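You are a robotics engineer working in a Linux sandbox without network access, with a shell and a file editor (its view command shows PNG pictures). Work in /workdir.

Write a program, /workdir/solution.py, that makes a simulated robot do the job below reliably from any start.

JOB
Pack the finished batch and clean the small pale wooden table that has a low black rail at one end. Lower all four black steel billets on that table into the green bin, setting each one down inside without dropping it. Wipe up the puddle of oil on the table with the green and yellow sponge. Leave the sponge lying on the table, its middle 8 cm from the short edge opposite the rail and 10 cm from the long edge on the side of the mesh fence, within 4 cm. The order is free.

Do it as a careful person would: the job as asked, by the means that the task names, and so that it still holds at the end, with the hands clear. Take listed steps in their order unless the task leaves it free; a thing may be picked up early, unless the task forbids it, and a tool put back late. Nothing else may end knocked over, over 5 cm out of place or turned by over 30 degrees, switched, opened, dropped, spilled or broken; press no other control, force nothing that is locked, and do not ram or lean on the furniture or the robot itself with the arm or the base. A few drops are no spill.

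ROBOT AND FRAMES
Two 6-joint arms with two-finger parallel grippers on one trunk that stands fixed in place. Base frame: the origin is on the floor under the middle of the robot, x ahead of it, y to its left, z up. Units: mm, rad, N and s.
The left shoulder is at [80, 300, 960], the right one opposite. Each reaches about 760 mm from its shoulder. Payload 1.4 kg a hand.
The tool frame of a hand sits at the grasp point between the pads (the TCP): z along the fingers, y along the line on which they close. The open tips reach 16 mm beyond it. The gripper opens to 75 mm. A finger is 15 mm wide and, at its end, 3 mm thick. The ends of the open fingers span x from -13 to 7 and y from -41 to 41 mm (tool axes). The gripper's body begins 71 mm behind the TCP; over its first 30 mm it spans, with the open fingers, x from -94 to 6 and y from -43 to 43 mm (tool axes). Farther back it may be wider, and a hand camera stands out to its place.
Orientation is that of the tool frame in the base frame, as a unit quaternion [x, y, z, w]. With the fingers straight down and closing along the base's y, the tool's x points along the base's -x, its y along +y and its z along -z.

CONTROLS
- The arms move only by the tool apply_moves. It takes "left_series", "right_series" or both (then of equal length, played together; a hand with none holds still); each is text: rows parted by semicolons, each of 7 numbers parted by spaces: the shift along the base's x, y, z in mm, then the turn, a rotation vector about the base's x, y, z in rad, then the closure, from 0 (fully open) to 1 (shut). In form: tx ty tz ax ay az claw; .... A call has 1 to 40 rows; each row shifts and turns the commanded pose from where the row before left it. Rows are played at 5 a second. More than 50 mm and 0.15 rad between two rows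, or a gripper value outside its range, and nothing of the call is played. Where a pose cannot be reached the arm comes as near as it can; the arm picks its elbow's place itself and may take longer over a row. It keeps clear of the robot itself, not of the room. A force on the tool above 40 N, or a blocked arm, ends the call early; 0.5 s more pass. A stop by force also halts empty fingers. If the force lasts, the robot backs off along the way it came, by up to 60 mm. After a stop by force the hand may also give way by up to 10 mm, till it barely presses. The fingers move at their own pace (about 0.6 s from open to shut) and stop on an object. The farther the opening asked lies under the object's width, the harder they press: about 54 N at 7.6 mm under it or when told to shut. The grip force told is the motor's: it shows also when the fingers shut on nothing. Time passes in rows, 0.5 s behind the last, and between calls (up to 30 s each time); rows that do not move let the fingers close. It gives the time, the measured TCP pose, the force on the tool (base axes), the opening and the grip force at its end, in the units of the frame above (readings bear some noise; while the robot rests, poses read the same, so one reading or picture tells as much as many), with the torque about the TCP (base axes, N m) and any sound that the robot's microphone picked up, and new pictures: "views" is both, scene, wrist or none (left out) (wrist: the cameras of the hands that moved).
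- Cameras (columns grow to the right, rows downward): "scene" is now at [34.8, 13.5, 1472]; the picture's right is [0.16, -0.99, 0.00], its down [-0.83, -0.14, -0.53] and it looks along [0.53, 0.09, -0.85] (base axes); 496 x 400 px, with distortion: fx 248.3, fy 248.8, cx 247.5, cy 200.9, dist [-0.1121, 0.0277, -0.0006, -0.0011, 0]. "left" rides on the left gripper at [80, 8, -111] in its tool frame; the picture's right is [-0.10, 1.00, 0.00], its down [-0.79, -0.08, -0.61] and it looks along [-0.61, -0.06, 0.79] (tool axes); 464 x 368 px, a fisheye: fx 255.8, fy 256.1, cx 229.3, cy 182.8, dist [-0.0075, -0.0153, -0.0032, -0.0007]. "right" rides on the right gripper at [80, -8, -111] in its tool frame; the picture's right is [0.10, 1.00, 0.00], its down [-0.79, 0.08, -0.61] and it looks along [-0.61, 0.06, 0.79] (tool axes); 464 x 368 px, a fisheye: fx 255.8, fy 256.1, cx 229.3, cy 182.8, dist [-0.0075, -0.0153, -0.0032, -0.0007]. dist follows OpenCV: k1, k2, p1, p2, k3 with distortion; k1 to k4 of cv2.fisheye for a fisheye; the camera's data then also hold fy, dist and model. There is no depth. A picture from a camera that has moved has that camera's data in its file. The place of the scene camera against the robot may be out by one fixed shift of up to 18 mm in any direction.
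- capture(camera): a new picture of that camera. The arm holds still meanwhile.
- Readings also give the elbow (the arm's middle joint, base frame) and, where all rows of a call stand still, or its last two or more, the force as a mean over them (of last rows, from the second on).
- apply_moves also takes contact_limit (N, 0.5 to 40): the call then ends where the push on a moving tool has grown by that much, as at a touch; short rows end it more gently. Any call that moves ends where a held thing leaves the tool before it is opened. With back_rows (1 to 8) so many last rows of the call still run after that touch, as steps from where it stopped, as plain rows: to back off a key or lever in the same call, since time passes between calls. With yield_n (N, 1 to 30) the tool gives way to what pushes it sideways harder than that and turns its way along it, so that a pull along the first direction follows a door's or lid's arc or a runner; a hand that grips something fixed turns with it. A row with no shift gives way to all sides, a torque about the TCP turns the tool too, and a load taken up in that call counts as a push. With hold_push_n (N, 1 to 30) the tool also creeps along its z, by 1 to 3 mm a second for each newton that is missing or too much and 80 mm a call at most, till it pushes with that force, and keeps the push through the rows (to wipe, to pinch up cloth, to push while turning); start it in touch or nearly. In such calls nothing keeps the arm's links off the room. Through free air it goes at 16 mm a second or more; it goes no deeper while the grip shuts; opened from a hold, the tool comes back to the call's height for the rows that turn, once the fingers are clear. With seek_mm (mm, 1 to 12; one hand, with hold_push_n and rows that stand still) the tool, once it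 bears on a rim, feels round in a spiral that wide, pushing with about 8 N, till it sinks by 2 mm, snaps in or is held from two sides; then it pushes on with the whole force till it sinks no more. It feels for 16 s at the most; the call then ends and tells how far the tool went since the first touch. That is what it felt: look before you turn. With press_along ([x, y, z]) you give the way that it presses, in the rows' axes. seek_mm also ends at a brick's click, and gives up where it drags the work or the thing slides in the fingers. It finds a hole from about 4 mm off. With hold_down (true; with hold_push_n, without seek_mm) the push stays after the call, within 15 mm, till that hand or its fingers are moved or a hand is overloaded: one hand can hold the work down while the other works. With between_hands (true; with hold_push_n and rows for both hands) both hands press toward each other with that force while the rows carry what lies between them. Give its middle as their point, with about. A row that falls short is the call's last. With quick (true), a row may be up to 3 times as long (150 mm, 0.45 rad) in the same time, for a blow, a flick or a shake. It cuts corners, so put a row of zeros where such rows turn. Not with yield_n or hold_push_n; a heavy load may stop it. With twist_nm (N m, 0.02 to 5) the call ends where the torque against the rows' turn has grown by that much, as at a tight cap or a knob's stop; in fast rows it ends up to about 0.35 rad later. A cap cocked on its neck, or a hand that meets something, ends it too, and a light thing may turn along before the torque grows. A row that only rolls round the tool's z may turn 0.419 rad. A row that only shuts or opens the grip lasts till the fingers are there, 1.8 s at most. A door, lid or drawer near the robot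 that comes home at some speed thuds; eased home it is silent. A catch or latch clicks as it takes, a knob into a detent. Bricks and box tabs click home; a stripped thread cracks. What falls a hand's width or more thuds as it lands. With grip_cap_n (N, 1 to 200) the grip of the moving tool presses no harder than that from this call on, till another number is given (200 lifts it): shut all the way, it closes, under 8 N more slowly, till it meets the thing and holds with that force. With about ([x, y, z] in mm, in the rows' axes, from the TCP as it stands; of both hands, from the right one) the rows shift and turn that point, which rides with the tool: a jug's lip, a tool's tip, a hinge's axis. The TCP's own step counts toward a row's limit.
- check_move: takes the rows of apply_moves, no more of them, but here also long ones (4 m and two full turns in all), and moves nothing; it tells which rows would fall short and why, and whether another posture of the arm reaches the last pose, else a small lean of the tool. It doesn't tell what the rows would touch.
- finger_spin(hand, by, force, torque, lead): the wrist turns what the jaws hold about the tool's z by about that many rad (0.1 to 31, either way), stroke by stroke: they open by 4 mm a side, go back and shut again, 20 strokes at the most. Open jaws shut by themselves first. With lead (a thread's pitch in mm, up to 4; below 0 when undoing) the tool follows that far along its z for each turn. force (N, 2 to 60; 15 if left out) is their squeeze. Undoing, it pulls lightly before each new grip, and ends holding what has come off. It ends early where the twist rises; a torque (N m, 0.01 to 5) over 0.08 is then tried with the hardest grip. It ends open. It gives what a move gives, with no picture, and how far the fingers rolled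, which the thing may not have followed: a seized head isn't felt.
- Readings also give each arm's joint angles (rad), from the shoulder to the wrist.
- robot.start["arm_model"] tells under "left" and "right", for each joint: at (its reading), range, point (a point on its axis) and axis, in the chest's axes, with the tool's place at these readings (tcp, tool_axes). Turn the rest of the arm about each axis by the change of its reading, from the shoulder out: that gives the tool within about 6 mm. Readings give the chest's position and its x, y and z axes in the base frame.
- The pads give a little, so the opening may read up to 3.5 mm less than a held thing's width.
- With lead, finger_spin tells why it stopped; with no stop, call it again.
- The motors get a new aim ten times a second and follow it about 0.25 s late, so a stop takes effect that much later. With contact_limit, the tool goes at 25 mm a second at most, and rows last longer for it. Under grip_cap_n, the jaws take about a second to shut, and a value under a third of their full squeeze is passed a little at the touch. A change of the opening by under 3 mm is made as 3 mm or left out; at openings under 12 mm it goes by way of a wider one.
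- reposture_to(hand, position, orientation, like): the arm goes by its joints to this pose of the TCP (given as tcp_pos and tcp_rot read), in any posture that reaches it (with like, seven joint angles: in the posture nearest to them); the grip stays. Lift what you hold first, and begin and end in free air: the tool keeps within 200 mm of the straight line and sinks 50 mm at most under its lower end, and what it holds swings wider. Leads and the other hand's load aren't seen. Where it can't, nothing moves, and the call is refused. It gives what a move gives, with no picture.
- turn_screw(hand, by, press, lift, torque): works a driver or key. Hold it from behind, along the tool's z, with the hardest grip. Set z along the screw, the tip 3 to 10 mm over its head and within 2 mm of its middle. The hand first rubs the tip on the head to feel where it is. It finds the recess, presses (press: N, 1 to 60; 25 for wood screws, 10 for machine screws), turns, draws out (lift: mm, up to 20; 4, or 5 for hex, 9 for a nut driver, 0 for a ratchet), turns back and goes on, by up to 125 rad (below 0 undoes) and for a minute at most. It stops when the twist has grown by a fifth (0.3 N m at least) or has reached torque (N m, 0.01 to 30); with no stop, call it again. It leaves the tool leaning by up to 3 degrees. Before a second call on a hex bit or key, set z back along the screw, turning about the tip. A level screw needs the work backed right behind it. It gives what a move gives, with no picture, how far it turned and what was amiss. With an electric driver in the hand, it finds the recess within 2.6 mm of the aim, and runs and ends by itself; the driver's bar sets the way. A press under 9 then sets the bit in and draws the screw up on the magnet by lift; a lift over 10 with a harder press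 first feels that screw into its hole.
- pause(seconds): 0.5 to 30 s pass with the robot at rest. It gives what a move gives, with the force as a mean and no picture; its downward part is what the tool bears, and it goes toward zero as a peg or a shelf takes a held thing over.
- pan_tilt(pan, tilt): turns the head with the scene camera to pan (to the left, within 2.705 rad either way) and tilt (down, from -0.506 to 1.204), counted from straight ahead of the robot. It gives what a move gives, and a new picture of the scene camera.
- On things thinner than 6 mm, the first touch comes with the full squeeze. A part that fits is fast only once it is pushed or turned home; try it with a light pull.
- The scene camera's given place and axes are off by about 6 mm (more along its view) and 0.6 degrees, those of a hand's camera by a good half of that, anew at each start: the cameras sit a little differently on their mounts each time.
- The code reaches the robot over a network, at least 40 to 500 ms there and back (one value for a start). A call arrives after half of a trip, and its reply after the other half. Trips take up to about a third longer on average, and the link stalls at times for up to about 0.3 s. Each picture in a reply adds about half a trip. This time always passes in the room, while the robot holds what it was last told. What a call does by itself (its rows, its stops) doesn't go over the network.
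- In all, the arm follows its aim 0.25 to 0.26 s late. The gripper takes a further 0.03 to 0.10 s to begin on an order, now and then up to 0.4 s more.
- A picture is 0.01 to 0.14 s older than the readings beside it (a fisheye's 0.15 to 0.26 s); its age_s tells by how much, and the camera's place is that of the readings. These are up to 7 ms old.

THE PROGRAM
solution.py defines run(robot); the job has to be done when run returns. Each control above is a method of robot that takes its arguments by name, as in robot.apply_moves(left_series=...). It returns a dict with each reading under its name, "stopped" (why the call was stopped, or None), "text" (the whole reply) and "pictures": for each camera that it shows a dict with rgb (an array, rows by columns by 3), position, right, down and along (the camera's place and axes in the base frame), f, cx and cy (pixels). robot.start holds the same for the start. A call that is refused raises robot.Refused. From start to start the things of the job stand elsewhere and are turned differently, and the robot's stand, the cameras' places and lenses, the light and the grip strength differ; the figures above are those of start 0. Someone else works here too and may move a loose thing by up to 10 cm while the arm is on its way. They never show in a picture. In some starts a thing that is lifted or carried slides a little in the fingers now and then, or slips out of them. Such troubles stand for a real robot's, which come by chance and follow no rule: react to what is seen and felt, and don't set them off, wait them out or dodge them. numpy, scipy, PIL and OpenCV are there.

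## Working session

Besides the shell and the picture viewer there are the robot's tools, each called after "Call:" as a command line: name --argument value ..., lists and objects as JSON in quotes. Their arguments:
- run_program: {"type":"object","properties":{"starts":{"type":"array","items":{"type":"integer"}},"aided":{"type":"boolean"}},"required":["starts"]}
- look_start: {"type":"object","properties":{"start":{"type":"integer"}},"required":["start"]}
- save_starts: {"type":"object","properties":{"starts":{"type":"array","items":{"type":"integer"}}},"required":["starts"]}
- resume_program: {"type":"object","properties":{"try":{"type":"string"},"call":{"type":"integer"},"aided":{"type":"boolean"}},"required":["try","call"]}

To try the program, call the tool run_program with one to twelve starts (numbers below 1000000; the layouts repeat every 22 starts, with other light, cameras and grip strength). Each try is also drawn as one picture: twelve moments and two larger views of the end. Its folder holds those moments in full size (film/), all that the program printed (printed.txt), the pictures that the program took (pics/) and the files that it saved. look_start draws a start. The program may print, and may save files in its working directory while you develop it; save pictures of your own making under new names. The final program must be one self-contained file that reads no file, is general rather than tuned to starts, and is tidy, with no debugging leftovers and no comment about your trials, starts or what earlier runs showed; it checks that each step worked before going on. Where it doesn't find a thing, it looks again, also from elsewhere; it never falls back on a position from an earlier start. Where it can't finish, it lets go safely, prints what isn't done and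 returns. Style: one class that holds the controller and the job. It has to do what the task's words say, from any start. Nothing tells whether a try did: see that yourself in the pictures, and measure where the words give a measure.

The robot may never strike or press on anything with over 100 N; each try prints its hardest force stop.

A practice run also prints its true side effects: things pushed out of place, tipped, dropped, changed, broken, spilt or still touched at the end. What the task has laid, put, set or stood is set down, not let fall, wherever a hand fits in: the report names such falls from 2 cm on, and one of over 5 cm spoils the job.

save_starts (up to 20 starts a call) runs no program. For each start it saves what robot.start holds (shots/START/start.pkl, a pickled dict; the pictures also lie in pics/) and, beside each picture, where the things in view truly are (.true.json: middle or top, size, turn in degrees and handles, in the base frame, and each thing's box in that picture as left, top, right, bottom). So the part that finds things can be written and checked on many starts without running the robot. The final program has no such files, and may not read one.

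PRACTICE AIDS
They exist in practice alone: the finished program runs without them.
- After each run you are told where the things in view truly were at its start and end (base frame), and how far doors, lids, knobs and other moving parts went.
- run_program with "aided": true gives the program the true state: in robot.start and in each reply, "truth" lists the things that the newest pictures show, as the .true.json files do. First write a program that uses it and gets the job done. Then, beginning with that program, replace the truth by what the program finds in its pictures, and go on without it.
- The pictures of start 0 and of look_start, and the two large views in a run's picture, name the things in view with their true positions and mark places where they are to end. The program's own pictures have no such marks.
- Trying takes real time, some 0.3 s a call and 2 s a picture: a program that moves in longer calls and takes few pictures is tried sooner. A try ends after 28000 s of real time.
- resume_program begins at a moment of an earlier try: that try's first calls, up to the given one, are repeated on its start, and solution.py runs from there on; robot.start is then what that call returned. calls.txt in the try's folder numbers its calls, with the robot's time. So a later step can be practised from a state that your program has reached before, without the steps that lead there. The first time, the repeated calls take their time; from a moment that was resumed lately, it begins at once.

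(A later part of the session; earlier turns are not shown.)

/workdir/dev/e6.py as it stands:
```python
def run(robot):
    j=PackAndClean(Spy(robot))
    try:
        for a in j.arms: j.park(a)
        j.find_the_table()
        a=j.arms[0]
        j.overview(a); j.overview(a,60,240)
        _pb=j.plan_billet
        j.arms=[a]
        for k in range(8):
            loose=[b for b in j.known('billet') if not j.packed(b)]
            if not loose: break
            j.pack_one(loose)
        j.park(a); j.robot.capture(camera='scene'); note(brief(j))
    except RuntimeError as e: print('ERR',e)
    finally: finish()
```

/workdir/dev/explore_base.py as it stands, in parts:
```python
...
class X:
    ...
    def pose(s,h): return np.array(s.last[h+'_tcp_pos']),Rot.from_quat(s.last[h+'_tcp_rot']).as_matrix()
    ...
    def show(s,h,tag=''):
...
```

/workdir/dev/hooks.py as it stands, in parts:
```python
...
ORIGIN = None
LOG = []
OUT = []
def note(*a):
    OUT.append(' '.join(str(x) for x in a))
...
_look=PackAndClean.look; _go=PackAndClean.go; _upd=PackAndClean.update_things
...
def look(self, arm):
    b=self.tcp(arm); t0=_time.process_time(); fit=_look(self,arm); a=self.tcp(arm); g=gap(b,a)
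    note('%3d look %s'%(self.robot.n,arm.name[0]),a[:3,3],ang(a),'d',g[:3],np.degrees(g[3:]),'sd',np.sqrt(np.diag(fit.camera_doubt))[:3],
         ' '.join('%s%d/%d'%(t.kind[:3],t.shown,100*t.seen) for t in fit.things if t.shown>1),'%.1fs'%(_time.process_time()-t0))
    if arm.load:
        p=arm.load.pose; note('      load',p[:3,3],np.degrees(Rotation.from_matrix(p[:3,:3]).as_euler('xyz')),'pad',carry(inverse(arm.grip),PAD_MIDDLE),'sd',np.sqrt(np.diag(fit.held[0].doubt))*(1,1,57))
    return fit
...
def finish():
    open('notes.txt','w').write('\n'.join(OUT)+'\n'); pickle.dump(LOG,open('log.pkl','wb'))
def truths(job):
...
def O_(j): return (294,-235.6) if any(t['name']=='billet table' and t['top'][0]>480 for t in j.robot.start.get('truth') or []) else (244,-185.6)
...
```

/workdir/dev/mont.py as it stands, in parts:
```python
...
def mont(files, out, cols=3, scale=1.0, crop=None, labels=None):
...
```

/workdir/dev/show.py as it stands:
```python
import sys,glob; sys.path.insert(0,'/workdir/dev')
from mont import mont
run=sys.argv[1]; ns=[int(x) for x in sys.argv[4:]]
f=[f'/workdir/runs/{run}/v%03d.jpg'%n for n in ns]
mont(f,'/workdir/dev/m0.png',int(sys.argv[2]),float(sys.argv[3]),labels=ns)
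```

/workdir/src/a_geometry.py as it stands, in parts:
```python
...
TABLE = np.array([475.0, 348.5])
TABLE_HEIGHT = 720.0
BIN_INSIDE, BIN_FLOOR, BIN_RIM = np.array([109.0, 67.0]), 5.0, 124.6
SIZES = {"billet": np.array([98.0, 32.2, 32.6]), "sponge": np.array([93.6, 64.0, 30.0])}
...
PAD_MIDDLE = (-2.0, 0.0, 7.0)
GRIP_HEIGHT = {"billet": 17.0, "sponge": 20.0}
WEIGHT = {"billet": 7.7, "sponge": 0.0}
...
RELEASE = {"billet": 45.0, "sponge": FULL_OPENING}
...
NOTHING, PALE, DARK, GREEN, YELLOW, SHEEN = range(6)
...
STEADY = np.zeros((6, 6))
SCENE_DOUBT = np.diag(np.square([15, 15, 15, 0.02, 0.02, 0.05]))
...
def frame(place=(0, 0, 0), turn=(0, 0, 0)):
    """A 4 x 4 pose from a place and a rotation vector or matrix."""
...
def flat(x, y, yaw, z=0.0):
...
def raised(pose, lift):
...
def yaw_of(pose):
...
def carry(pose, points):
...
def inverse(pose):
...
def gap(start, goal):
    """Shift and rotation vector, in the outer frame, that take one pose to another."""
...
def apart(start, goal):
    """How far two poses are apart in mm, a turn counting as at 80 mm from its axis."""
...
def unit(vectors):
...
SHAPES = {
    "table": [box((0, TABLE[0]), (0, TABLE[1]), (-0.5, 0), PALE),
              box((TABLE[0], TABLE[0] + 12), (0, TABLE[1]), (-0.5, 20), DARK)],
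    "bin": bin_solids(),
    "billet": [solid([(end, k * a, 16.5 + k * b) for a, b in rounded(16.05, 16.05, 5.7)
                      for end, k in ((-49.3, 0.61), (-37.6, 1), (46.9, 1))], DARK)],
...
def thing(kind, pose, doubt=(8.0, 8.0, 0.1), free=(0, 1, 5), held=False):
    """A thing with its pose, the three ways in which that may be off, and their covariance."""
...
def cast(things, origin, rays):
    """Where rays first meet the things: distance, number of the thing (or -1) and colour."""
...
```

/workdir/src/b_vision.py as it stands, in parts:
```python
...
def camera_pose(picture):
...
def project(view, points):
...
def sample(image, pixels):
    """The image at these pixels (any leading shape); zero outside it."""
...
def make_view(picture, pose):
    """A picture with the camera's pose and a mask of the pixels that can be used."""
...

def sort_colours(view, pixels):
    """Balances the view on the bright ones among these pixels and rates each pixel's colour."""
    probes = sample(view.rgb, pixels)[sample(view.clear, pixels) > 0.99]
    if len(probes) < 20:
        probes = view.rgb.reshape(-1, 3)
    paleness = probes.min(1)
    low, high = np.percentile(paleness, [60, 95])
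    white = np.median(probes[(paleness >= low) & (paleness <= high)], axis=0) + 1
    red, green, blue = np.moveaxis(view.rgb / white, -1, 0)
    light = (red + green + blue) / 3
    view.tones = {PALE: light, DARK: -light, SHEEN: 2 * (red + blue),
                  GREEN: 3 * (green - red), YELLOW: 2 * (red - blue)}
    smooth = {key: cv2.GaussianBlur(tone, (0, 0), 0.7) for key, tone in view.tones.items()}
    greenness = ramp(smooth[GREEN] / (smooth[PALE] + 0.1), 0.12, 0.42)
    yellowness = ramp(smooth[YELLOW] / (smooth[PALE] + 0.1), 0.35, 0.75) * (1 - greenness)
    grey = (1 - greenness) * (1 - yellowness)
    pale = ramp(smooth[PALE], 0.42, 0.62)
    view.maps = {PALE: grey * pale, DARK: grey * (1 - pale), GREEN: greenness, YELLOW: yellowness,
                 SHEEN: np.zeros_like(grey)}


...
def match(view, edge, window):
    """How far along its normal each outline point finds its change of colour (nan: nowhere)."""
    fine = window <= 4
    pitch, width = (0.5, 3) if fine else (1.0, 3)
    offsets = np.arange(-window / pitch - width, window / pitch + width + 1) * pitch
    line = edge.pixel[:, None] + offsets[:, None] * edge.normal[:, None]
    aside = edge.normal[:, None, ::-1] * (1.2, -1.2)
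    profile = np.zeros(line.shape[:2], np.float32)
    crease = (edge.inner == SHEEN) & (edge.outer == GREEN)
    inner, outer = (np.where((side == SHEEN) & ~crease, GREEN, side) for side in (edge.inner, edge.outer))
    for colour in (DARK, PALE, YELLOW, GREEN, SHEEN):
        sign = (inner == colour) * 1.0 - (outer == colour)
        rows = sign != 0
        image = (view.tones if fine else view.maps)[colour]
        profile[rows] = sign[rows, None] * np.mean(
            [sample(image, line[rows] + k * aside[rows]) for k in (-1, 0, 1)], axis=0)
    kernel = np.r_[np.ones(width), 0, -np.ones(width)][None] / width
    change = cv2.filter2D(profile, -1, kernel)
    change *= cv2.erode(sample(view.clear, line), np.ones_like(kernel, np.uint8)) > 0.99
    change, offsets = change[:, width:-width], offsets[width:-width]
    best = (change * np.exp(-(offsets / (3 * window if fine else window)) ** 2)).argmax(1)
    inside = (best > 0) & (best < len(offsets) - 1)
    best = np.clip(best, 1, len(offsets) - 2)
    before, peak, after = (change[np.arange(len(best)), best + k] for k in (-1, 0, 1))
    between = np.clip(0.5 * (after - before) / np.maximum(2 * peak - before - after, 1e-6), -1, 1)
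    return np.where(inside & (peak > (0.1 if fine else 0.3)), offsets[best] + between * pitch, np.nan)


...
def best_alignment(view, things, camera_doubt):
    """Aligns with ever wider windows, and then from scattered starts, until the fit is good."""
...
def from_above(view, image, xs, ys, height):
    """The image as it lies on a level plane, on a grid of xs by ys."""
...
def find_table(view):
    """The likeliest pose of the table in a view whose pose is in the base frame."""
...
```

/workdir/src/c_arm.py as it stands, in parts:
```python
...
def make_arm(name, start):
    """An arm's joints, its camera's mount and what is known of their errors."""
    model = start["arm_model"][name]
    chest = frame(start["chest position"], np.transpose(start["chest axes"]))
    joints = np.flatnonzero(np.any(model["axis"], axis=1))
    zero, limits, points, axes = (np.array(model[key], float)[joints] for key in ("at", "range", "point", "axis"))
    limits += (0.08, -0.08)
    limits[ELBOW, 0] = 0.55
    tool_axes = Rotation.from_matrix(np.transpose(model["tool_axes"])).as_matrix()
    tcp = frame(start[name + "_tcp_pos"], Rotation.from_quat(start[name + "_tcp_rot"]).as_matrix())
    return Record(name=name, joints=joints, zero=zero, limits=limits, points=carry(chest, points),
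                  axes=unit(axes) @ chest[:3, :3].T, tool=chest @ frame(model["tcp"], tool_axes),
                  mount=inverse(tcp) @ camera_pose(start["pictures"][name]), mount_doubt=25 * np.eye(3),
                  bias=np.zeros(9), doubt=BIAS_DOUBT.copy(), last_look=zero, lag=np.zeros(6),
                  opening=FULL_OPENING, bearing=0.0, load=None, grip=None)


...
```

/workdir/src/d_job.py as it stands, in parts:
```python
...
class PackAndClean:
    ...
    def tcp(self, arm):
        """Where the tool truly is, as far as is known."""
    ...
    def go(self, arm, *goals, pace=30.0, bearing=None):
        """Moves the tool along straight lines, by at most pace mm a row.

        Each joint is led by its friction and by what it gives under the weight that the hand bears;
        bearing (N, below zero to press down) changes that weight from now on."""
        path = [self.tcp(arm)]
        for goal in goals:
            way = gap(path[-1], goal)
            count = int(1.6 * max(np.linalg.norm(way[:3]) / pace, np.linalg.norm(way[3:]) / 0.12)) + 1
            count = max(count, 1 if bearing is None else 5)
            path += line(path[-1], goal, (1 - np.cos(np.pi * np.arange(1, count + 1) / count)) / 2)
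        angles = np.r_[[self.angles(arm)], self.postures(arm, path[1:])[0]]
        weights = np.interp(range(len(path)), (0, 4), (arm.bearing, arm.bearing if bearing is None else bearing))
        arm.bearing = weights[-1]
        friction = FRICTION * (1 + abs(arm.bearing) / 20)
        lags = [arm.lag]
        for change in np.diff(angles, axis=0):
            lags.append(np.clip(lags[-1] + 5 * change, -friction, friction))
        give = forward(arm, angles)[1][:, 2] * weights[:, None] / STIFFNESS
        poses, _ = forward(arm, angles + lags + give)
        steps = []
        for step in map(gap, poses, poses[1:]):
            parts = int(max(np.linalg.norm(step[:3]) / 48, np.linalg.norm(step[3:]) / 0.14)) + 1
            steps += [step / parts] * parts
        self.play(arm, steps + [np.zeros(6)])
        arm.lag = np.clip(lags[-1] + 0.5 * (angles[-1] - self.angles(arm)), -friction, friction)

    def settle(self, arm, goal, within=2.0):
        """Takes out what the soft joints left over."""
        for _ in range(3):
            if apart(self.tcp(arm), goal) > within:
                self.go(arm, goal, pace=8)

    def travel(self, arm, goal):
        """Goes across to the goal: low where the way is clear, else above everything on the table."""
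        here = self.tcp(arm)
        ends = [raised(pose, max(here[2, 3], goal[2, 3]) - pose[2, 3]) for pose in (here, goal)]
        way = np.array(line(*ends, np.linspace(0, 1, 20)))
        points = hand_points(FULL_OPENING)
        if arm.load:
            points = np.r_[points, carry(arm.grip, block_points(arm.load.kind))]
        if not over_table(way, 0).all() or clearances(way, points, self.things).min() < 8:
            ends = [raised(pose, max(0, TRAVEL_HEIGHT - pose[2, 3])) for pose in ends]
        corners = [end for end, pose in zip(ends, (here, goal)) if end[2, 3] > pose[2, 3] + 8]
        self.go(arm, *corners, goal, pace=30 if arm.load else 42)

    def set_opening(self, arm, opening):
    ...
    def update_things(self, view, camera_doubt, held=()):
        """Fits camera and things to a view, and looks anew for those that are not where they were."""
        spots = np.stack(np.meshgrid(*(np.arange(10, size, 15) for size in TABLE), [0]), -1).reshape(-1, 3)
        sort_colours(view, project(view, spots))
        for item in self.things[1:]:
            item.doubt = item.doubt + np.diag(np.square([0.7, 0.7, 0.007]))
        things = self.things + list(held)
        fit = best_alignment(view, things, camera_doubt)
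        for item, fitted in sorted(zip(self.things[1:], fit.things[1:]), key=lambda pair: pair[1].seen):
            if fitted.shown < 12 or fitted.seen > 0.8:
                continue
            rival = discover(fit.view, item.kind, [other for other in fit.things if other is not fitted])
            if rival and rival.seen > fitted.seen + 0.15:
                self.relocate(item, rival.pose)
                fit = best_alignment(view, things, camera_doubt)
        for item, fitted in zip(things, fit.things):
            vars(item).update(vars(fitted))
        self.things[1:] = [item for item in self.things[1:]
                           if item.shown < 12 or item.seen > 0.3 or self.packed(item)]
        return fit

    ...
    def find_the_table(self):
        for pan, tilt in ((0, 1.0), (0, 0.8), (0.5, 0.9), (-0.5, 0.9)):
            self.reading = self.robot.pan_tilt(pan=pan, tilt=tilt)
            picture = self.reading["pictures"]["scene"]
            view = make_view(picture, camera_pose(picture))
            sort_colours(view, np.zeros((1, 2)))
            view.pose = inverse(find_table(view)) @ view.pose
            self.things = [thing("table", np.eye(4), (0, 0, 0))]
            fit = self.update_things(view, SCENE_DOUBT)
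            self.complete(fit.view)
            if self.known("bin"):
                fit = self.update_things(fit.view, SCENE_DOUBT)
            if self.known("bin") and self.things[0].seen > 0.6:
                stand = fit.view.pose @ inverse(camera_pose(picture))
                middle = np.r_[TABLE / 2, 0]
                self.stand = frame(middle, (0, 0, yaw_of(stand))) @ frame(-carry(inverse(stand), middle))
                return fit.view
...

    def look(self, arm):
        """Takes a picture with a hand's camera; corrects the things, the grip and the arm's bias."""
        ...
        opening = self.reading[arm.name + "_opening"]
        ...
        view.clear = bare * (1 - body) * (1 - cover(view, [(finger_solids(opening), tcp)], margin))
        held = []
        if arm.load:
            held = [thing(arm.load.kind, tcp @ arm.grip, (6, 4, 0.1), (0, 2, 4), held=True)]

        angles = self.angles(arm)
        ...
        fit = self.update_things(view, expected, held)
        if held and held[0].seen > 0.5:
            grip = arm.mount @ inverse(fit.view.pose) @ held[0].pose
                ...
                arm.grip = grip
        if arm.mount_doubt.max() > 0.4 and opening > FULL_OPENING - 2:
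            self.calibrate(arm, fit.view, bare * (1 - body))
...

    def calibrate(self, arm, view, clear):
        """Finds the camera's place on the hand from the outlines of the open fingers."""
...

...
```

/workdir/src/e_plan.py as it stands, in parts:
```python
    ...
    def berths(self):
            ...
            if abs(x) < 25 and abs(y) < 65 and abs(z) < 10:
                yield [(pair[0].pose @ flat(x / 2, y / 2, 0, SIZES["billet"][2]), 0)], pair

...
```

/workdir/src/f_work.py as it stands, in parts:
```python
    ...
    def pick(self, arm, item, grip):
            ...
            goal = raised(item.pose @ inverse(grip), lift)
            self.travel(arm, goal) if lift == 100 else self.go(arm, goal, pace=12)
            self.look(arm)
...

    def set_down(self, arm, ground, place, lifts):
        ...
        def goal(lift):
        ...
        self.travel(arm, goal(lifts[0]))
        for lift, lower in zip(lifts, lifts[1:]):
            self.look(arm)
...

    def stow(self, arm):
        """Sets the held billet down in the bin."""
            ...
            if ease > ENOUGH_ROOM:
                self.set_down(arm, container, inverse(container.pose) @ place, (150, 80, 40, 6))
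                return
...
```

View /workdir/dev/m0.png

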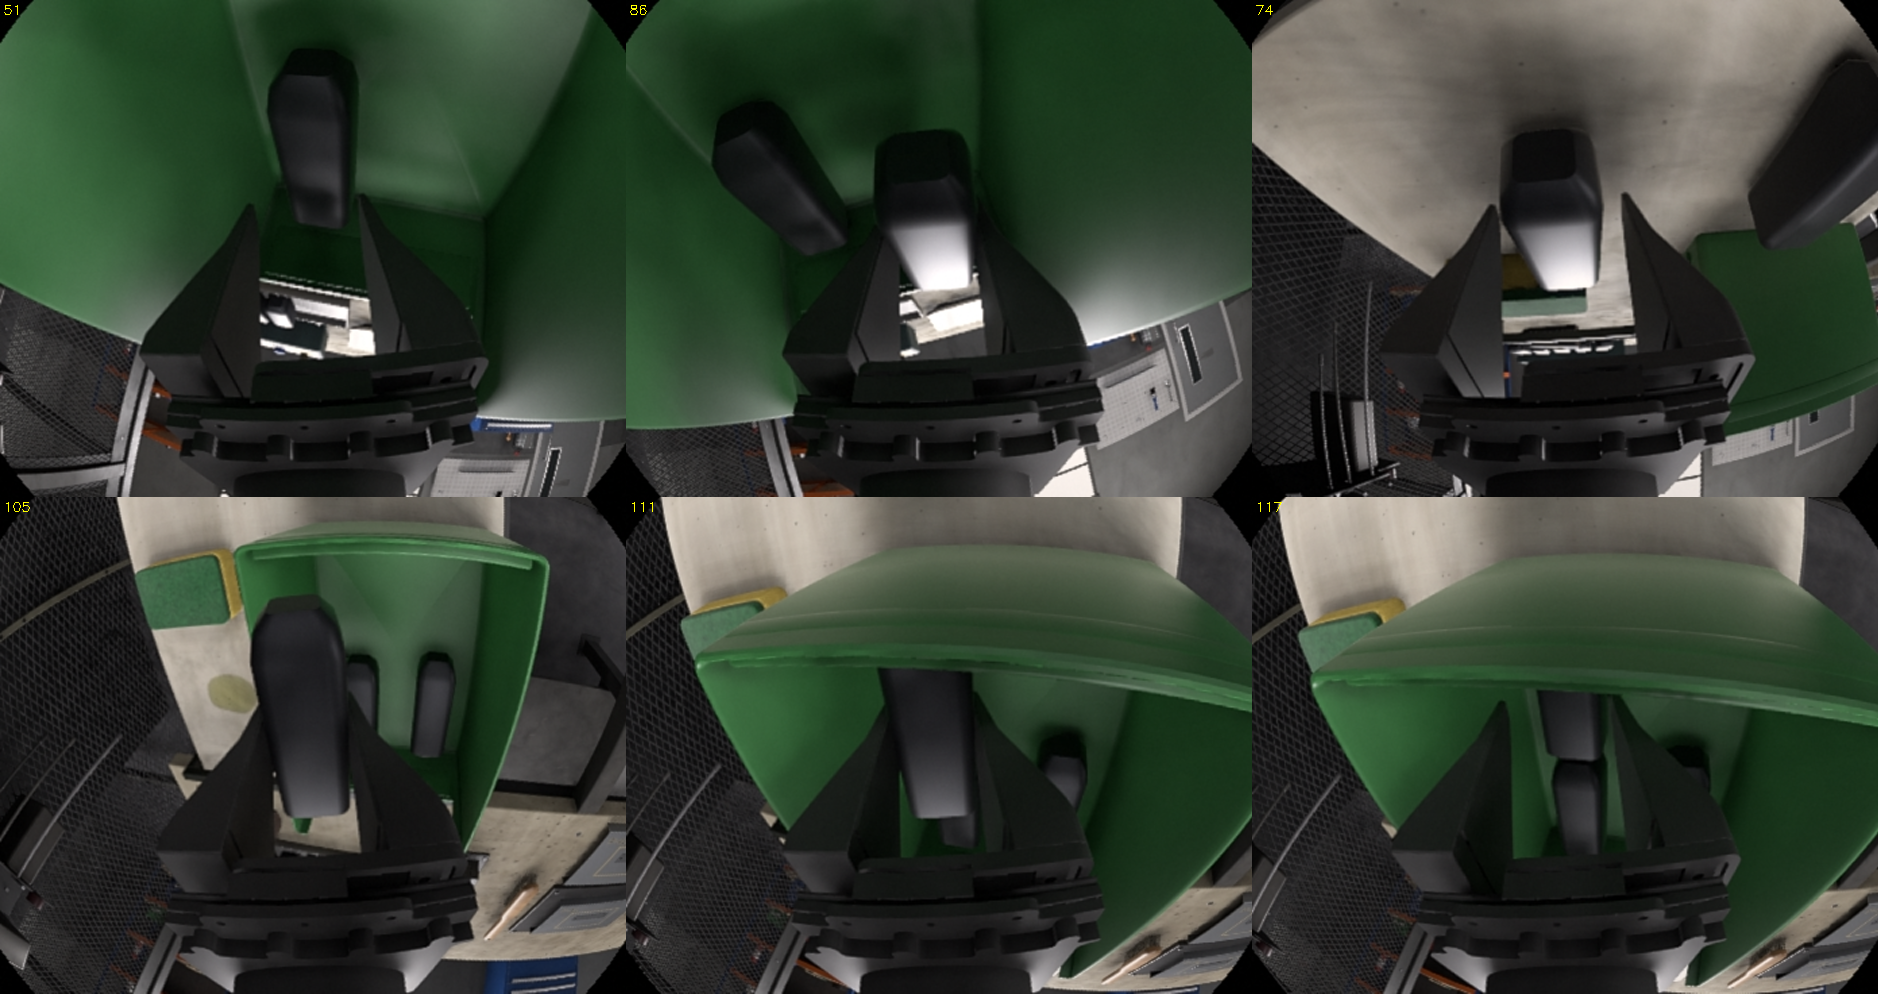

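```bash
cd /workdir && python - <<'E'
p='src/b_vision.py'; s=open(p).read()
a=s.index('def sort_colours('); b=s.index('    red, green, blue = np.moveaxis(view.rgb / white')
s=s[:a]+'''def table_white(view, things):
    """The colour of the bare table in this view; the whole picture stands in where little of it shows."""
    spots = np.stack(np.meshgrid(*(np.arange(10, size, 15) for size in TABLE), [0]), -1).reshape(-1, 3)
    origin, pixels = view.pose[:3, 3], project(view, spots)
    bare = (cast(things, origin, unit(spots - origin))[2] == PALE) & (sample(view.clear, pixels) > 0.99)
    probes = sample(view.rgb, pixels)[bare] if bare.sum() > 30 else view.rgb.reshape(-1, 3)
    paleness = probes.min(1)
    low, high = np.percentile(paleness, [60, 95])
    return np.median(probes[(paleness >= low) & (paleness <= high)], axis=0) + 1


def sort_colours(view, white):
    """Rates how well each pixel fits each of the colours."""
'''+s[b:]
s=s.replace('''    change = cv2.filter2D(profile, -1, kernel)
''','''    change = cv2.filter2D(profile, -1, kernel)
    if fine:
        change /= 0.2 + sample(view.glow, line)
''')
s=s.replace("(peak > (0.1 if fine else 0.3))","(peak > (0.14 if fine else 0.3))")
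s=s.replace('''    smooth = {key:''','''    view.glow = cv2.GaussianBlur(light, (0, 0), 3)
    smooth = {key:''')
s=s.replace("    fine = window <= 4\n","    fine = window <= 6\n")
open(p,'w').write(s)

p='src/a_geometry.py'; s=open(p).read()
s=s.replace('GRIP_HEIGHT = {"billet": 17.0','GRIP_HEIGHT = {"billet": 19.0').replace("np.array([109.0, 67.0]), 5.0, 124.6","np.array([109.0, 67.0]), 4.0, 124.6")
open(p,'w').write(s)

p='src/c_arm.py'; s=open(p).read()
s=s.replace("last_look=zero, lag","last_look=zero, white=None, lag")
open(p,'w').write(s)

p='src/d_job.py'; s=open(p).read()
s=s.replace('''        spots = np.stack(np.meshgrid(*(np.arange(10, size, 15) for size in TABLE), [0]), -1).reshape(-1, 3)
        sort_colours(view, project(view, spots))
''','')
s=s.replace('''            sort_colours(view, np.zeros((1, 2)))
            view.pose = inverse(find_table(view)) @ view.pose
            self.things = [thing("table", np.eye(4), (0, 0, 0))]
''','''            sort_colours(view, table_white(view, []))
            view.pose = inverse(find_table(view)) @ view.pose
            self.things = [thing("table", np.eye(4), (0, 0, 0))]
            sort_colours(view, table_white(view, self.things))
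''')
s=s.replace('''        held = []
        if arm.load:
            held = [thing(arm.load.kind, tcp @ arm.grip, (6, 4, 0.1), (0, 2, 4), held=True)]
''','''        if arm.white is None:
            arm.white = table_white(view, self.things)
        sort_colours(view, arm.white)
        held = [thing(arm.load.kind, tcp @ arm.grip, (1, 1, 0.015), (0, 2, 4), held=True)] if arm.load else []
''')
a=s.index('        if held and held[0].seen > 0.5:'); b=s.index('        if arm.mount_doubt.max() > 0.4')
s=s[:a]+'''        if held and held[0].shown > 12 and held[0].seen < 0.75:
            self.refit_grip(arm, fit.view, held[0])
'''+s[b:]
s=s.replace('''    def calibrate(''','''    def refit_grip(self, arm, view, held):
        """Finds where the held thing has slid to in the fingers."""
        loose = thing(held.kind, held.pose, (6, 6, 0.15), held.free, held=True)
        loose = best_alignment(view, self.things + [loose], STEADY).things[-1]
        if loose.seen > max(0.75, held.seen + 0.25) and loose.shown > 0.7 * held.shown:
            arm.grip = arm.mount @ inverse(view.pose) @ loose.pose

    def calibrate(''')
s=s.replace("count = max(count, 1 if bearing is None else 5)","count = max(count, 5)")
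a=s.index('    def settle('); b=s.index('    def travel(')
s=s[:a]+'''    def settle(self, arm, goal, within=3.0):
        """Takes out what the soft joints left over."""
        for _ in range(2):
            if apart(self.tcp(arm), goal) > within:
                self.go(arm, goal, pace=5)

    def lower(self, arm, goal):
        """Goes straight down to a goal, after lining up above it; raises a RuntimeError if held up."""
        above = raised(goal, self.tcp(arm)[2, 3] - goal[2, 3])
        if apart(self.tcp(arm), above) > 3:
            self.go(arm, raised(above, -4), pace=5)
        for _ in range(2):
            self.go(arm, goal, pace=10)
            if self.tcp(arm)[2, 3] < goal[2, 3] + 7:
                return
        raise RuntimeError(f"the {arm.name} hand met something on its way down")

'''+s[b:]
open(p,'w').write(s)

p='src/e_plan.py'; s=open(p).read()
s=s.replace('''yield [(pair[0].pose @ flat(x / 2, y / 2, 0, SIZES["billet"][2]), 0)], pair''','''yield [(pair[0].pose @ flat(x / 2 + shift, y / 2, 0, SIZES["billet"][2]), 0)
                       for shift in range(-15, 16, 5)], pair''')
open(p,'w').write(s)

p='src/f_work.py'; s=open(p).read()
s=s.replace("self.travel(arm, goal) if lift == 100 else self.go(arm, goal, pace=12)","(self.travel if lift == 100 else self.lower)(arm, goal)")
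a=s.index('        for lift, lower in zip(lifts'); b=s.index('    def stow(')
s=s[:a]+'''        for lift in lifts[1:]:
            self.look(arm)
            if apart(ground.pose, planned) > 12:
                raise RuntimeError(f"the {ground.kind} is no longer where it was")
            self.lower(arm, goal(lift))
        self.go(arm, goal(-3), pace=5)
        self.go(arm, self.tcp(arm), bearing=-1.0)
        if abs(gap(goal(0), self.tcp(arm))[2]) > 8:
            raise RuntimeError(f"the {arm.load.kind} does not rest where it should")
        self.let_go(arm, carry(ground.pose @ place, arm.load.solids[0].corners)[:, 2].min())

    def let_go(self, arm, height):
        item, arm.load = arm.load, None
        middle = carry(item.pose, (0, 0, SIZES[item.kind][2] / 2))
        self.set_opening(arm, RELEASE[item.kind])
        self.things.append(thing(item.kind, flat(*middle[:2], yaw_of(item.pose), height), (2, 3, 0.03)))
        self.go(arm, raised(self.tcp(arm), 45), pace=10, bearing=0.0)
        self.look(arm)

'''+s[b:]
s=s.replace("(150, 80, 40, 6)","(150, 80, 40, 8)").replace("(45, 6)","(45, 8)")
open(p,'w').write(s)

p='dev/hooks.py'; s=open(p).read()
s=s.replace('''    b=self.tcp(arm); t0=_time.process_time(); fit=_look(self,arm)''','''    import copy as _c
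    STATES[self.robot.n+1]=_c.deepcopy((arm.name,{k:(v if k!='reading' else {a:b for a,b in v.items() if a!='pictures'}) for k,v in vars(self).items() if k!='robot'}),{id(v):v for v in SHAPES.values()})
    b=self.tcp(arm); t0=_time.process_time(); fit=_look(self,arm)''')
s=s.replace("LOG = []\n","LOG = []\nSTATES = {}\n").replace("pickle.dump(LOG,open('log.pkl','wb'))","pickle.dump(LOG,open('log.pkl','wb')); pickle.dump(STATES,open('states.pkl','wb'))")
s=s.replace(""",'sd',np.sqrt(np.diag(fit.held[0].doubt))*(1,1,57))""",""",true_load(self,arm))""")
s+='''
def true_load(j,arm):
    T=[t for t in truths(j) if (t[0]=='billet')==(arm.load.kind=='billet') and t[0]!='ss bin']
    if not T: return ''
    m=carry(arm.load.pose,(0,0,SIZES[arm.load.kind][2]/2)); d=[np.array(t[1])-(*O_(j),720)-m for t in T]; k=np.argmin(np.linalg.norm(d,axis=1))
    return 'true-model %s tilt %s'%(d[k],T[k][3])
'''
open(p,'w').write(s)
E
dev/build.sh dev/hooks.py dev/e6.py
```

```text
(no output)
```

Call:
run_program --starts '[0,1,2]' --aided true

```text
start 0: the program ran to its end; ended at 301 s after 136 calls; force stops 0; side effects: sponge was laid on the spill, not wiped over it; picture: runs/012_start0/film.png
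truly, at the start (base frame, mm): ground steel billet middle [319.0, -117.0, 736.0], turned 90.0 degrees; pass bin middle [530.0, 80.0, 782.0], turned 90.0 degrees; ground steel billet middle [321.0, -41.0, 736.0], turned 90.0 degrees; ground steel billet middle [316.0, 36.0, 736.0], turned 90.0 degrees; ground steel billet middle [306.0, 143.0, 736.0], turned 90.0 degrees; sponge middle [460.0, -110.0, 736.0]; billet table top [455.0, -12.0, 720.0], turned 90.0 degrees; short T-handle hex key middle [631.0, -458.0, 902.0], turned 125.0 degrees; bent T-handle hex key middle [687.0, -460.0, 872.0], turned 110.0 degrees; crumpled white rag middle [608.0, -525.0, 1040.0], its own corners [[645.0, -573.0, 1012.0], [654.0, -511.0, 1016.0], [584.0, -498.0, 1012.0], [573.0, -541.0, 1018.0]], 43% lying open; spare clamp jaw middle [581.0, -472.0, 1141.0], turned 88.0 degrees; long T-handle hex key middle [759.0, -453.0, 827.0], turned 102.0 degrees; spare clamp jaw middle [611.0, -515.0, 1156.0], turned 98.0 degrees
truly, at the end (base frame, mm): ground steel billet middle [588.0, 48.0, 740.0], turned 89.0 degrees; pass bin middle [530.0, 80.0, 782.0], turned 90.0 degrees; ground steel billet middle [584.0, 115.0, 740.0], turned 90.0 degrees; ground steel billet middle [478.0, 45.0, 740.0], turned 90.0 degrees; ground steel billet middle [475.0, 111.0, 740.0], turned 90.0 degrees; sponge middle [460.0, -110.0, 736.0]; billet table top [455.0, -12.0, 720.0], turned 90.0 degrees; short T-handle hex key middle [631.0, -458.0, 902.0], turned 125.0 degrees; spare clamp jaw middle [581.0, -472.0, 1141.0], turned 88.0 degrees; crumpled white rag middle [608.0, -525.0, 1040.0], its own corners [[645.0, -573.0, 1012.0], [654.0, -511.0, 1016.0], [584.0, -498.0, 1012.0], [573.0, -541.0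, 1018.0]], 43% lying open; bent T-handle hex key middle [687.0, -460.0, 872.0], turned 110.0 degrees; spare clamp jaw middle [611.0, -515.0, 1156.0], turned 98.0 degrees; spare clamp jaw middle [592.0, -560.0, 1152.0], turned 125.0 degrees

start 1: the program ran to its end; ended at 232 s after 120 calls; force stops 0; side effects: sponge was laid on the spill, not wiped over it; picture: runs/012_start1/film.png
truly, at the start (base frame, mm): ground steel billet middle [319.0, -117.0, 736.0], turned 90.0 degrees; pass bin middle [530.0, 80.0, 782.0], turned 90.0 degrees; ground steel billet middle [321.0, -41.0, 736.0], turned 90.0 degrees; ground steel billet middle [316.0, 36.0, 736.0], turned 90.0 degrees; ground steel billet middle [306.0, 143.0, 736.0], turned 90.0 degrees; sponge middle [460.0, -110.0, 736.0]; billet table top [455.0, -12.0, 720.0], turned 90.0 degrees; short T-handle hex key middle [631.0, -458.0, 902.0], turned 125.0 degrees; bent T-handle hex key middle [687.0, -460.0, 872.0], turned 110.0 degrees; crumpled white rag middle [608.0, -525.0, 1040.0], its own corners [[645.0, -573.0, 1012.0], [654.0, -511.0, 1016.0], [584.0, -498.0, 1012.0], [573.0, -541.0, 1018.0]], 43% lying open; spare clamp jaw middle [581.0, -472.0, 1141.0], turned 88.0 degrees; long T-handle hex key middle [759.0, -453.0, 827.0], turned 102.0 degrees; spare clamp jaw middle [611.0, -515.0, 1156.0], turned 98.0 degrees; spare clamp jaw middle [592.0, -560.0, 1152.0], turned 125.0 degrees
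truly, at the end (base frame, mm): ground steel billet middle [588.0, 114.0, 740.0], turned 91.0 degrees; pass bin middle [530.0, 80.0, 782.0], turned 90.0 degrees; ground steel billet middle [588.0, 48.0, 740.0], turned 88.0 degrees; ground steel billet middle [476.0, 47.0, 740.0], turned 90.0 degrees; ground steel billet middle [476.0, 114.0, 740.0], turned 90.0 degrees; sponge middle [460.0, -110.0, 736.0]; billet table top [455.0, -12.0, 720.0], turned 90.0 degrees; short T-handle hex key middle [631.0, -458.0, 902.0], turned 125.0 degrees; spare clamp jaw middle [581.0, -472.0, 1141.0], turned 88.0 degrees; crumpled white rag middle [608.0, -525.0, 1040.0], its own corners [[645.0, -573.0, 1012.0], [654.0, -511.0, 1016.0], [584.0, -498.0, 1012.0], [573.0, -541.0, 1018.0]], 43% lying open; bent T-handle hex key middle [687.0, -460.0, 872.0], turned 110.0 degrees; spare clamp jaw middle [611.0, -515.0, 1156.0], turned 98.0 degrees; spare clamp jaw middle [592.0, -560.0, 1152.0], turned 125.0 degrees

start 2: the program ran to its end; ended at 251 s after 140 calls; force stops 0; side effects: sponge was laid on the spill, not wiped over it; picture: runs/012_start2/film.png
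truly, at the start (base frame, mm): ground steel billet middle [319.0, -117.0, 736.0], turned 90.0 degrees; pass bin middle [530.0, 80.0, 782.0], turned 90.0 degrees; ground steel billet middle [321.0, -41.0, 736.0], turned 90.0 degrees; ground steel billet middle [316.0, 36.0, 736.0], turned 90.0 degrees; ground steel billet middle [306.0, 143.0, 736.0], turned 90.0 degrees; sponge middle [460.0, -110.0, 736.0]; billet table top [455.0, -12.0, 720.0], turned 90.0 degrees
truly, at the end (base frame, mm): ground steel billet middle [590.0, 114.0, 740.0], turned 90.0 degrees; pass bin middle [530.0, 80.0, 782.0], turned 90.0 degrees; ground steel billet middle [584.0, 46.0, 740.0], turned 89.0 degrees; ground steel billet middle [478.0, 113.0, 740.0], turned 90.0 degrees; ground steel billet middle [478.0, 46.0, 740.0], turned 90.0 degrees; sponge middle [460.0, -110.0, 736.0]; billet table top [455.0, -12.0, 720.0], turned 90.0 degrees; short T-handle hex key middle [631.0, -458.0, 902.0], turned 125.0 degrees; spare clamp jaw middle [581.0, -472.0, 1141.0], turned 88.0 degrees; crumpled white rag middle [608.0, -525.0, 1040.0], its own corners [[645.0, -573.0, 1012.0], [654.0, -511.0, 1016.0], [584.0, -498.0, 1012.0], [573.0, -541.0, 1018.0]], 43% lying open; bent T-handle hex key middle [687.0, -460.0, 872.0], turned 110.0 degrees; spare clamp jaw middle [611.0, -515.0, 1156.0], turned 98.0 degrees; spare clamp jaw middle [592.0, -560.0, 1152.0], turned 125.0 degrees
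```

```bash
cd /workdir
for s in 0 1 2; do echo == $s; grep -E "PLAN|LETGO inbin \[ *-?[0-9][0-9]\.|!!" runs/012_start$s/notes.txt | sed 's/  */ /g' | cut -c1-170; done; grep -hE "look|load" runs/012_start0/notes.txt | sed 's/  */ /g; s/ sd \[[^]]*\]//; s/look l \[[^]]*\] \[[^]]*\]//; s/load \[[^]]*\] \[[^]]*\]/   load/' | cut -c1-150 | tail -62
```

```text
== 0
PLAN left [76. 68.4] [20. 0. -0.4] stage (array([111. , 68.4]), 0) 0.8s
PLAN left [111.6 68.1] [32. 0. -0.2] stage None 0.5s
LETGO inbin [ 46.8 -25.4 27.5] [ 27.2 -14.9 -0.3] tip 19.2 fbase 16.4 body 16.0 motor 31.7 wrist 35.2 stalk 35.6 cam 11.1 | bin [288. 265.6] -0.4
PLAN left [ 76.7 145.1] [16. 0. 0.2] stage (array([111.7, 110.1]), 0) 0.5s
PLAN left [111.6 111. ] [32. 0. 0.1] stage None 0.5s
LETGO inbin [48.5 27.8 25.1] [32.4 15.8 0.2] tip 16.7 fbase 13.8 body 13.4 motor 31.6 wrist 23.8 stalk 30.4 cam 7.7 | bin [286.6 265.7] -0.3
PLAN left [ 61.9 329.4] [ 4. 0. -0.5] stage None 0.6s
LETGO inbin [-59.7 27.1 31.8] [ 8.4 12.3 -0.3] tip 18.2 fbase 13.8 body 13.3 motor 36.7 wrist 61.2 stalk 11.2 cam 25.5 | bin [286. 264.6] -0.2
PLAN left [ 72.4 220.9] [4. 0. 0.2] stage None 0.6s
LETGO inbin [-54.6 -26.5 28.7] [ 3.9 -16.1 0.3] tip 18.2 fbase 19.1 body 18.7 motor 30.5 wrist 54.3 stalk 9.2 cam 11.9 | bin [286.6 264.9] -0.1
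== 1
PLAN left [75.9 68.2] [24. 0. -0.4] stage (array([110.9, 68.2]), 0) 0.5s
PLAN left [111.5 68.6] [36. 0. -0.2] stage None 0.5s
LETGO inbin [47.6 27.8 28.3] [36.1 15.8 0.2] tip 16.9 fbase 13.2 body 12.7 motor 32.2 wrist 20.6 stalk 25.2 cam 3.9 | bin [288. 265.3] -0.7
PLAN left [ 77.3 145.2] [32. 0. 0.2] stage None 0.5s
LETGO inbin [ 46.7 -26.8 26.2] [ 32.2 -15.6 -0. ] tip 17.8 fbase 14.6 body 14.2 motor 31.3 wrist 25.5 stalk 28.8 cam 6.1 | bin [288.6 265.5] -1.0
PLAN left [ 62.2 329.1] [12. 0. -0.3] stage None 0.5s
LETGO inbin [-58.6 27.2 31. ] [11.9 12. 0.4] tip 18.1 fbase 13.3 body 12.8 motor 35.9 wrist 58.8 stalk 8.2 cam 30.7 | bin [286.2 264.4] -0.3
PLAN left [ 73.2 220.7] [8. 0. 0.2] stage None 0.5s
LETGO inbin [-56.3 -24.3 28. ] [ 8. -11.6 -0.1] tip 21.0 fbase 15.7 body 15.3 motor 38.0 wrist 58.6 stalk 8.4 cam 21.3 | bin [286.8 265.1] -0.1
== 2
PLAN left [76.1 68.5] [20. 0. -0.5] stage (array([111.1, 68.5]), 0) 0.7s
PLAN left [110.7 68.6] [36. 0. -0.6] stage None 0.6s
LETGO inbin [48. 25.2 25.6] [35.8 15.7 0.1] tip 19.4 fbase 15.5 body 15.1 motor 29.9 wrist 18.7 stalk 25.9 cam 4.4 | bin [287.9 265.7] -1.0
PLAN left [ 77.2 145.4] [20. 0. 0.1] stage (array([112.2, 110.4]), 0) 0.5s
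PLAN left [114.6 110.5] [28. -0. -0.1] stage None 0.5s
LETGO inbin [ 48.4 -27.3 27.1] [ 28.3 -15.7 -0.2] tip 17.2 fbase 15.1 body 14.7 motor 32.0 wrist 32.1 stalk 35.6 cam 11.5 | bin [286.8 266.2] -0.4
PLAN left [ 72. 222.4] [12. 0. -0.5] stage None 0.5s
LETGO inbin [-56.5 26.4 30.4] [11.8 12.2 0.2] tip 18.8 fbase 14.1 body 13.7 motor 37.0 wrist 58.1 stalk 7.6 cam 28.4 | bin [287.2 264.4] -0.4
PLAN left [ 62.3 329. ] [ 8. 0. -0.5] stage None 0.6s
LETGO inbin [-55.3 -25.8 29.8] [ 7.8 -11.9 0. ] tip 19.5 fbase 14.6 body 14.2 motor 37.2 wrist 60.0 stalk 9.6 cam 20.0 | bin [286.4 265.2] 0.0
 14  d [ 0.8 -0.5 0.2] [-0.2 0. 0. ] tab77/98 bin25/91 spo2/0 bil50/97 bil54/87 bil53/84 0.2s
 19  d [-2. 1.3 -2.4] [ 0.4 0.2 -0.1] tab84/97 bin71/94 bil68/94 bil7/89 bil70/99 bil28/87 0.2s
    load pad [-0.3 0. 15.5] true-model [-0.4 0.1 0.9] tilt 1
 21  d [-1.9 -2. 0.8] [-0.2 -0. -0.2] tab42/99 bin60/95 spo14/93 bil45/99 bil62/94 bil28/89 0.2s
    load pad [-0.3 0. 15.5] true-model [-1.1 -0.4 0.8] tilt 1
 28  d [2.1 0.9 1.6] [-0.2 -0.3 0.2] tab43/99 bin58/92 spo17/99 bil46/99 bil64/94 bil72/92 0.2s
 30  d [-0.2 1.1 -0.9] [0.2 0. 0. ] tab72/86 bin113/94 spo77/98 bil34/99 bil39/99 bil54/97 0.2s
 32  d [ 1.5 -0.3 0.8] [-0.3 -0.1 0.1] tab61/79 bin65/92 spo62/89 bil36/93 bil57/93 bil69/94 0.1s
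 34  d [-1.3 -1.3 -0. ] [-0. 0.1 -0.3] tab34/99 bin14/90 spo10/99 bil19/89 bil66/79 bil56/80 0.4s
 37  d [-1.9 0.7 -2.9] [ 0.3 0.2 -0.1] tab47/95 bin60/85 spo15/97 bil41/99 bil63/89 bil32/65 0.3s
    load pad [-1.8 0. 15.9] true-model [-1.3 -0.6 -0.2] tilt 1
 39  d [-1.1 0.8 4.5] [ 0.3 -0.3 -0.2] tab56/98 bin146/88 bil4/69 0.2s
    load pad [-1.8 0. 15.9] true-model [-2.1 0.4 -1.4] tilt 17
 41  d [-3. -0.1 -0.2] [ 0.1 0.3 -0.1] bin142/89 bil21/83 0.2s
    load pad [-1.8 0. 15.9] true-model [ 0.6 -0.1 -0.5] tilt 18
 44  d [ 0.7 2.1 -0.5] [-0.2 0.2 0.2] bin85/91 bil23/72 1.0s
    load pad [-1.8 0. 15.9] true-model [1.6 0.4 0.1] tilt 17
 50  d [ 0.9 -0.4 1.7] [-0.4 -0.3 0.1] bin94/86 bil69/71 0.8s
 52  d [ 2.9 -1.4 -0.2] [-0. -0.5 0.5] tab65/99 bin89/99 spo65/99 bil61/98 bil26/97 bil64/96 0.2s
 55  d [1.1 0.4 0.1] [-0.1 -0.1 0. ] tab105/99 bin80/98 spo17/99 bil71/99 bil26/99 bil71/90 0.1s
 57  d [ 0.1 -0.7 -0.2] [-0.1 -0. -0.2] tab111/97 bin69/97 bil60/92 bil21/99 bil65/86 0.1s
 60  d [-1.3 1. -1.7] [0.3 0.2 0. ] tab126/94 bin84/99 spo9/99 bil71/99 bil27/99 bil29/84 0.1s
    load pad [-0.8 0. 18.3] true-model [-0.3 -0.2 -0. ] tilt 0
 62  d [-1.4 -1.2 -0.2] [ 0. 0.2 -0.1] tab60/98 bin82/98 spo11/99 bil59/86 bil12/92 bil29/84 0.2s
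    load pad [-0.8 0. 18.3] true-model [-0.7 -0.4 1.1] tilt 0
 68  d [1.6 0.4 0.9] [-0.2 -0. 0.1] tab56/99 bin78/98 spo23/99 bil59/88 bil13/99 bil71/92 0.2s
 70  d [-0.3 0.4 -0.2] [ 0.1 -0.1 0.1] tab72/87 bin126/96 spo75/99 bil40/99 bil8/99 bil53/98 0.2s
 72  d [0.5 0. 0.8] [-0.2 0. -0.1] tab70/82 bin97/97 spo58/93 bil53/90 bil6/83 bil70/94 0.2s
 74  d [ 0.4 0.1 -0.2] [-0. 0.1 -0.1] tab41/98 bin53/97 spo7/85 bil50/96 bil57/79 0.4s
 77  d [-1.4 0.5 -2.1] [ 0.1 0.2 -0. ] tab62/88 bin108/94 spo26/94 bil57/94 bil7/99 bil32/67 0.3s
    load pad [ 0. 0. 17.3] true-model [ 0.5 -0.9 -0.5] tilt 1
 79  d [-2.9 -4.3 3.5] [ 0. -0.1 -0.8] tab31/99 bin153/94 bil55/68 bil10/90 0.5s
    load pad [ 0. 0. 17.3] true-model [-0.6 0.7 -2. ] tilt 15
 82  d [ 1.1 0.7 -0.7] [ 0. -0.2 0.1] bin122/94 bil66/88 bil22/91 0.2s
    load pad [ 0. 0. 17.3] true-model [-1.5 0.6 -0.9] tilt 16
 85  d [ 0.8 1.2 -1.2] [ 0. 0. -0.] bin55/84 bil65/88 bil26/63 1.6s
    load pad [ 0. 0. 17.3] true-model [-1.6 0.3 -0.2] tilt 16
 91  d [1.2 0.3 1.5] [-0. -0.1 -0.1] bin68/70 bil58/89 bil69/90 1.3s
 93  d [-0. -0.9 1.3] [-0.1 0. 1.3] tab131/98 bin56/98 spo51/99 bil60/99 bil62/99 0.2s
 95  d [-1.3 -1.3 1. ] [ 0.1 -0. -0.2] tab103/98 spo23/99 bil60/99 bil69/99 0.1s
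 97  d [ 0.7 0.3 -0. ] [-0. -0. 0.] tab85/98 spo24/97 bil51/98 bil58/96 0.1s
100  d [-0.2 -0.1 -0.8] [ 0.1 0.1 -0.1] tab80/98 bin5/70 spo27/98 bil69/99 bil21/84 0.2s
    load pad [-0.5 0. 18.8] true-model [-1. 1. 0.2] tilt 0
102  d [-1.5 -1.8 0. ] [-0. -0.1 -0.1] tab46/94 bin171/93 spo57/99 bil27/95 bil30/94 0.2s
    load pad [-0.5 0. 18.8] true-model [-0.7 0.4 -1.4] tilt 12
104  d [-0.1 1. 0.2] [0.1 0.1 0.1] tab24/99 bin190/88 spo16/93 bil3/78 bil14/96 bil19/92 0.1s
    load pad [-0.5 0. 18.8] true-model [-0.1 0.8 -1.2] tilt 13
106  d [ 1.2 2. -0.3] [ 0. -0. 0.2] tab6/99 bin166/89 spo3/99 bil6/87 0.1s
    load pad [-0.5 0. 18.8] true-model [-0.6 0.7 -0.2] tilt 13
112  d [-0.3 0. -0.1] [ 0.1 -0.1 -0. ] tab7/99 bin161/89 spo2/99 bil3/0 bil17/99 bil7/99 0.2s
114  d [ 1.5 -0.3 0.8] [ 0.2 -0.2 0.2] tab156/99 bin80/99 spo38/98 bil63/95 0.2s
117  d [-0.1 0.7 0.6] [-0. 0.1 -0. ] tab152/88 bin18/99 spo6/89 bil69/95 0.1s
119  d [ 0.2 0.8 -0.2] [ 0. -0. -0.] tab128/84 bil58/87 0.1s
122  d [ 0.7 -0.5 -1.8] [-0. -0. 0.] tab156/84 bin12/87 spo13/99 bil30/94 0.1s
    load pad [ 0.1 0. 17.9] true-model [-0.4 0.3 -0.6] tilt 0
124  d [-2.2 -3.2 1.7] [ 0.2 -0.2 -0.3] tab48/99 bin156/87 spo71/98 bil16/96 bil39/92 bil41/95 bil28/77 0.2s
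    load pad [ 0.1 0. 17.9] true-model [-1.2 1.7 -0.8] tilt 16
126  d [0.2 1.2 0.6] [-0. 0.3 0.1] tab55/99 bin185/87 spo57/98 bil16/92 bil39/99 bil23/74 0.3s
    load pad [ 0.1 0. 17.9] true-model [-1.8 0.8 -0.9] tilt 17
128  d [ 0.6 2.6 -0.9] [-0.2 0.1 0.2] tab22/99 bin157/82 spo41/97 bil2/99 bil20/99 0.2s
    load pad [ 0.1 0. 17.9] true-model [-1.4 0.5 0.2] tilt 16
134  d [ 0.4 -0.6 1. ] [-0.2 -0. -0. ] tab22/99 bin166/83 spo45/99 bil7/99 bil10/90 bil14/99 0.1s
```

```bash
cd /workdir && cat > dev/t18.py <<'E'
exec(open('/workdir/dev/lib.py').read())
ims=[];lab=[]
xs,ys=np.arange(230,480,1.),np.arange(-10,200,1.)
for s in list(range(0,24)):
    S=pickle.load(open(f'shots/{s}/start.pkl','rb')); p=S['pictures']['scene']
    v=make_view(p,camera_pose(p)); sort_colours(v,table_white(v,[]))
    O=np.array([244,-185.6,720])+((50,-50,0) if s==21 else (0,0,0))
    v.pose=frame(-O)@v.pose
    T=[thing('table',np.eye(4),(0,0,0)),thing('bin',flat(286,265.6,0),(.1,.1,.001)),thing('sponge',flat(216,75.6,np.pi/2),(.1,.1,.001))]
    sort_colours(v,table_white(v,T)); f=best_alignment(v,T,SCENE_DOUBT)
    im=from_above(f.view,v.rgb,xs,ys,0)[::-1,::-1,::-1]
    ims.append(np.clip(im,0,255).astype('uint8')); lab.append(s)
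mont(ims,'dev/m0.png',8,1,labels=lab)
E
python dev/t18.py
```

```text
(no output)
```

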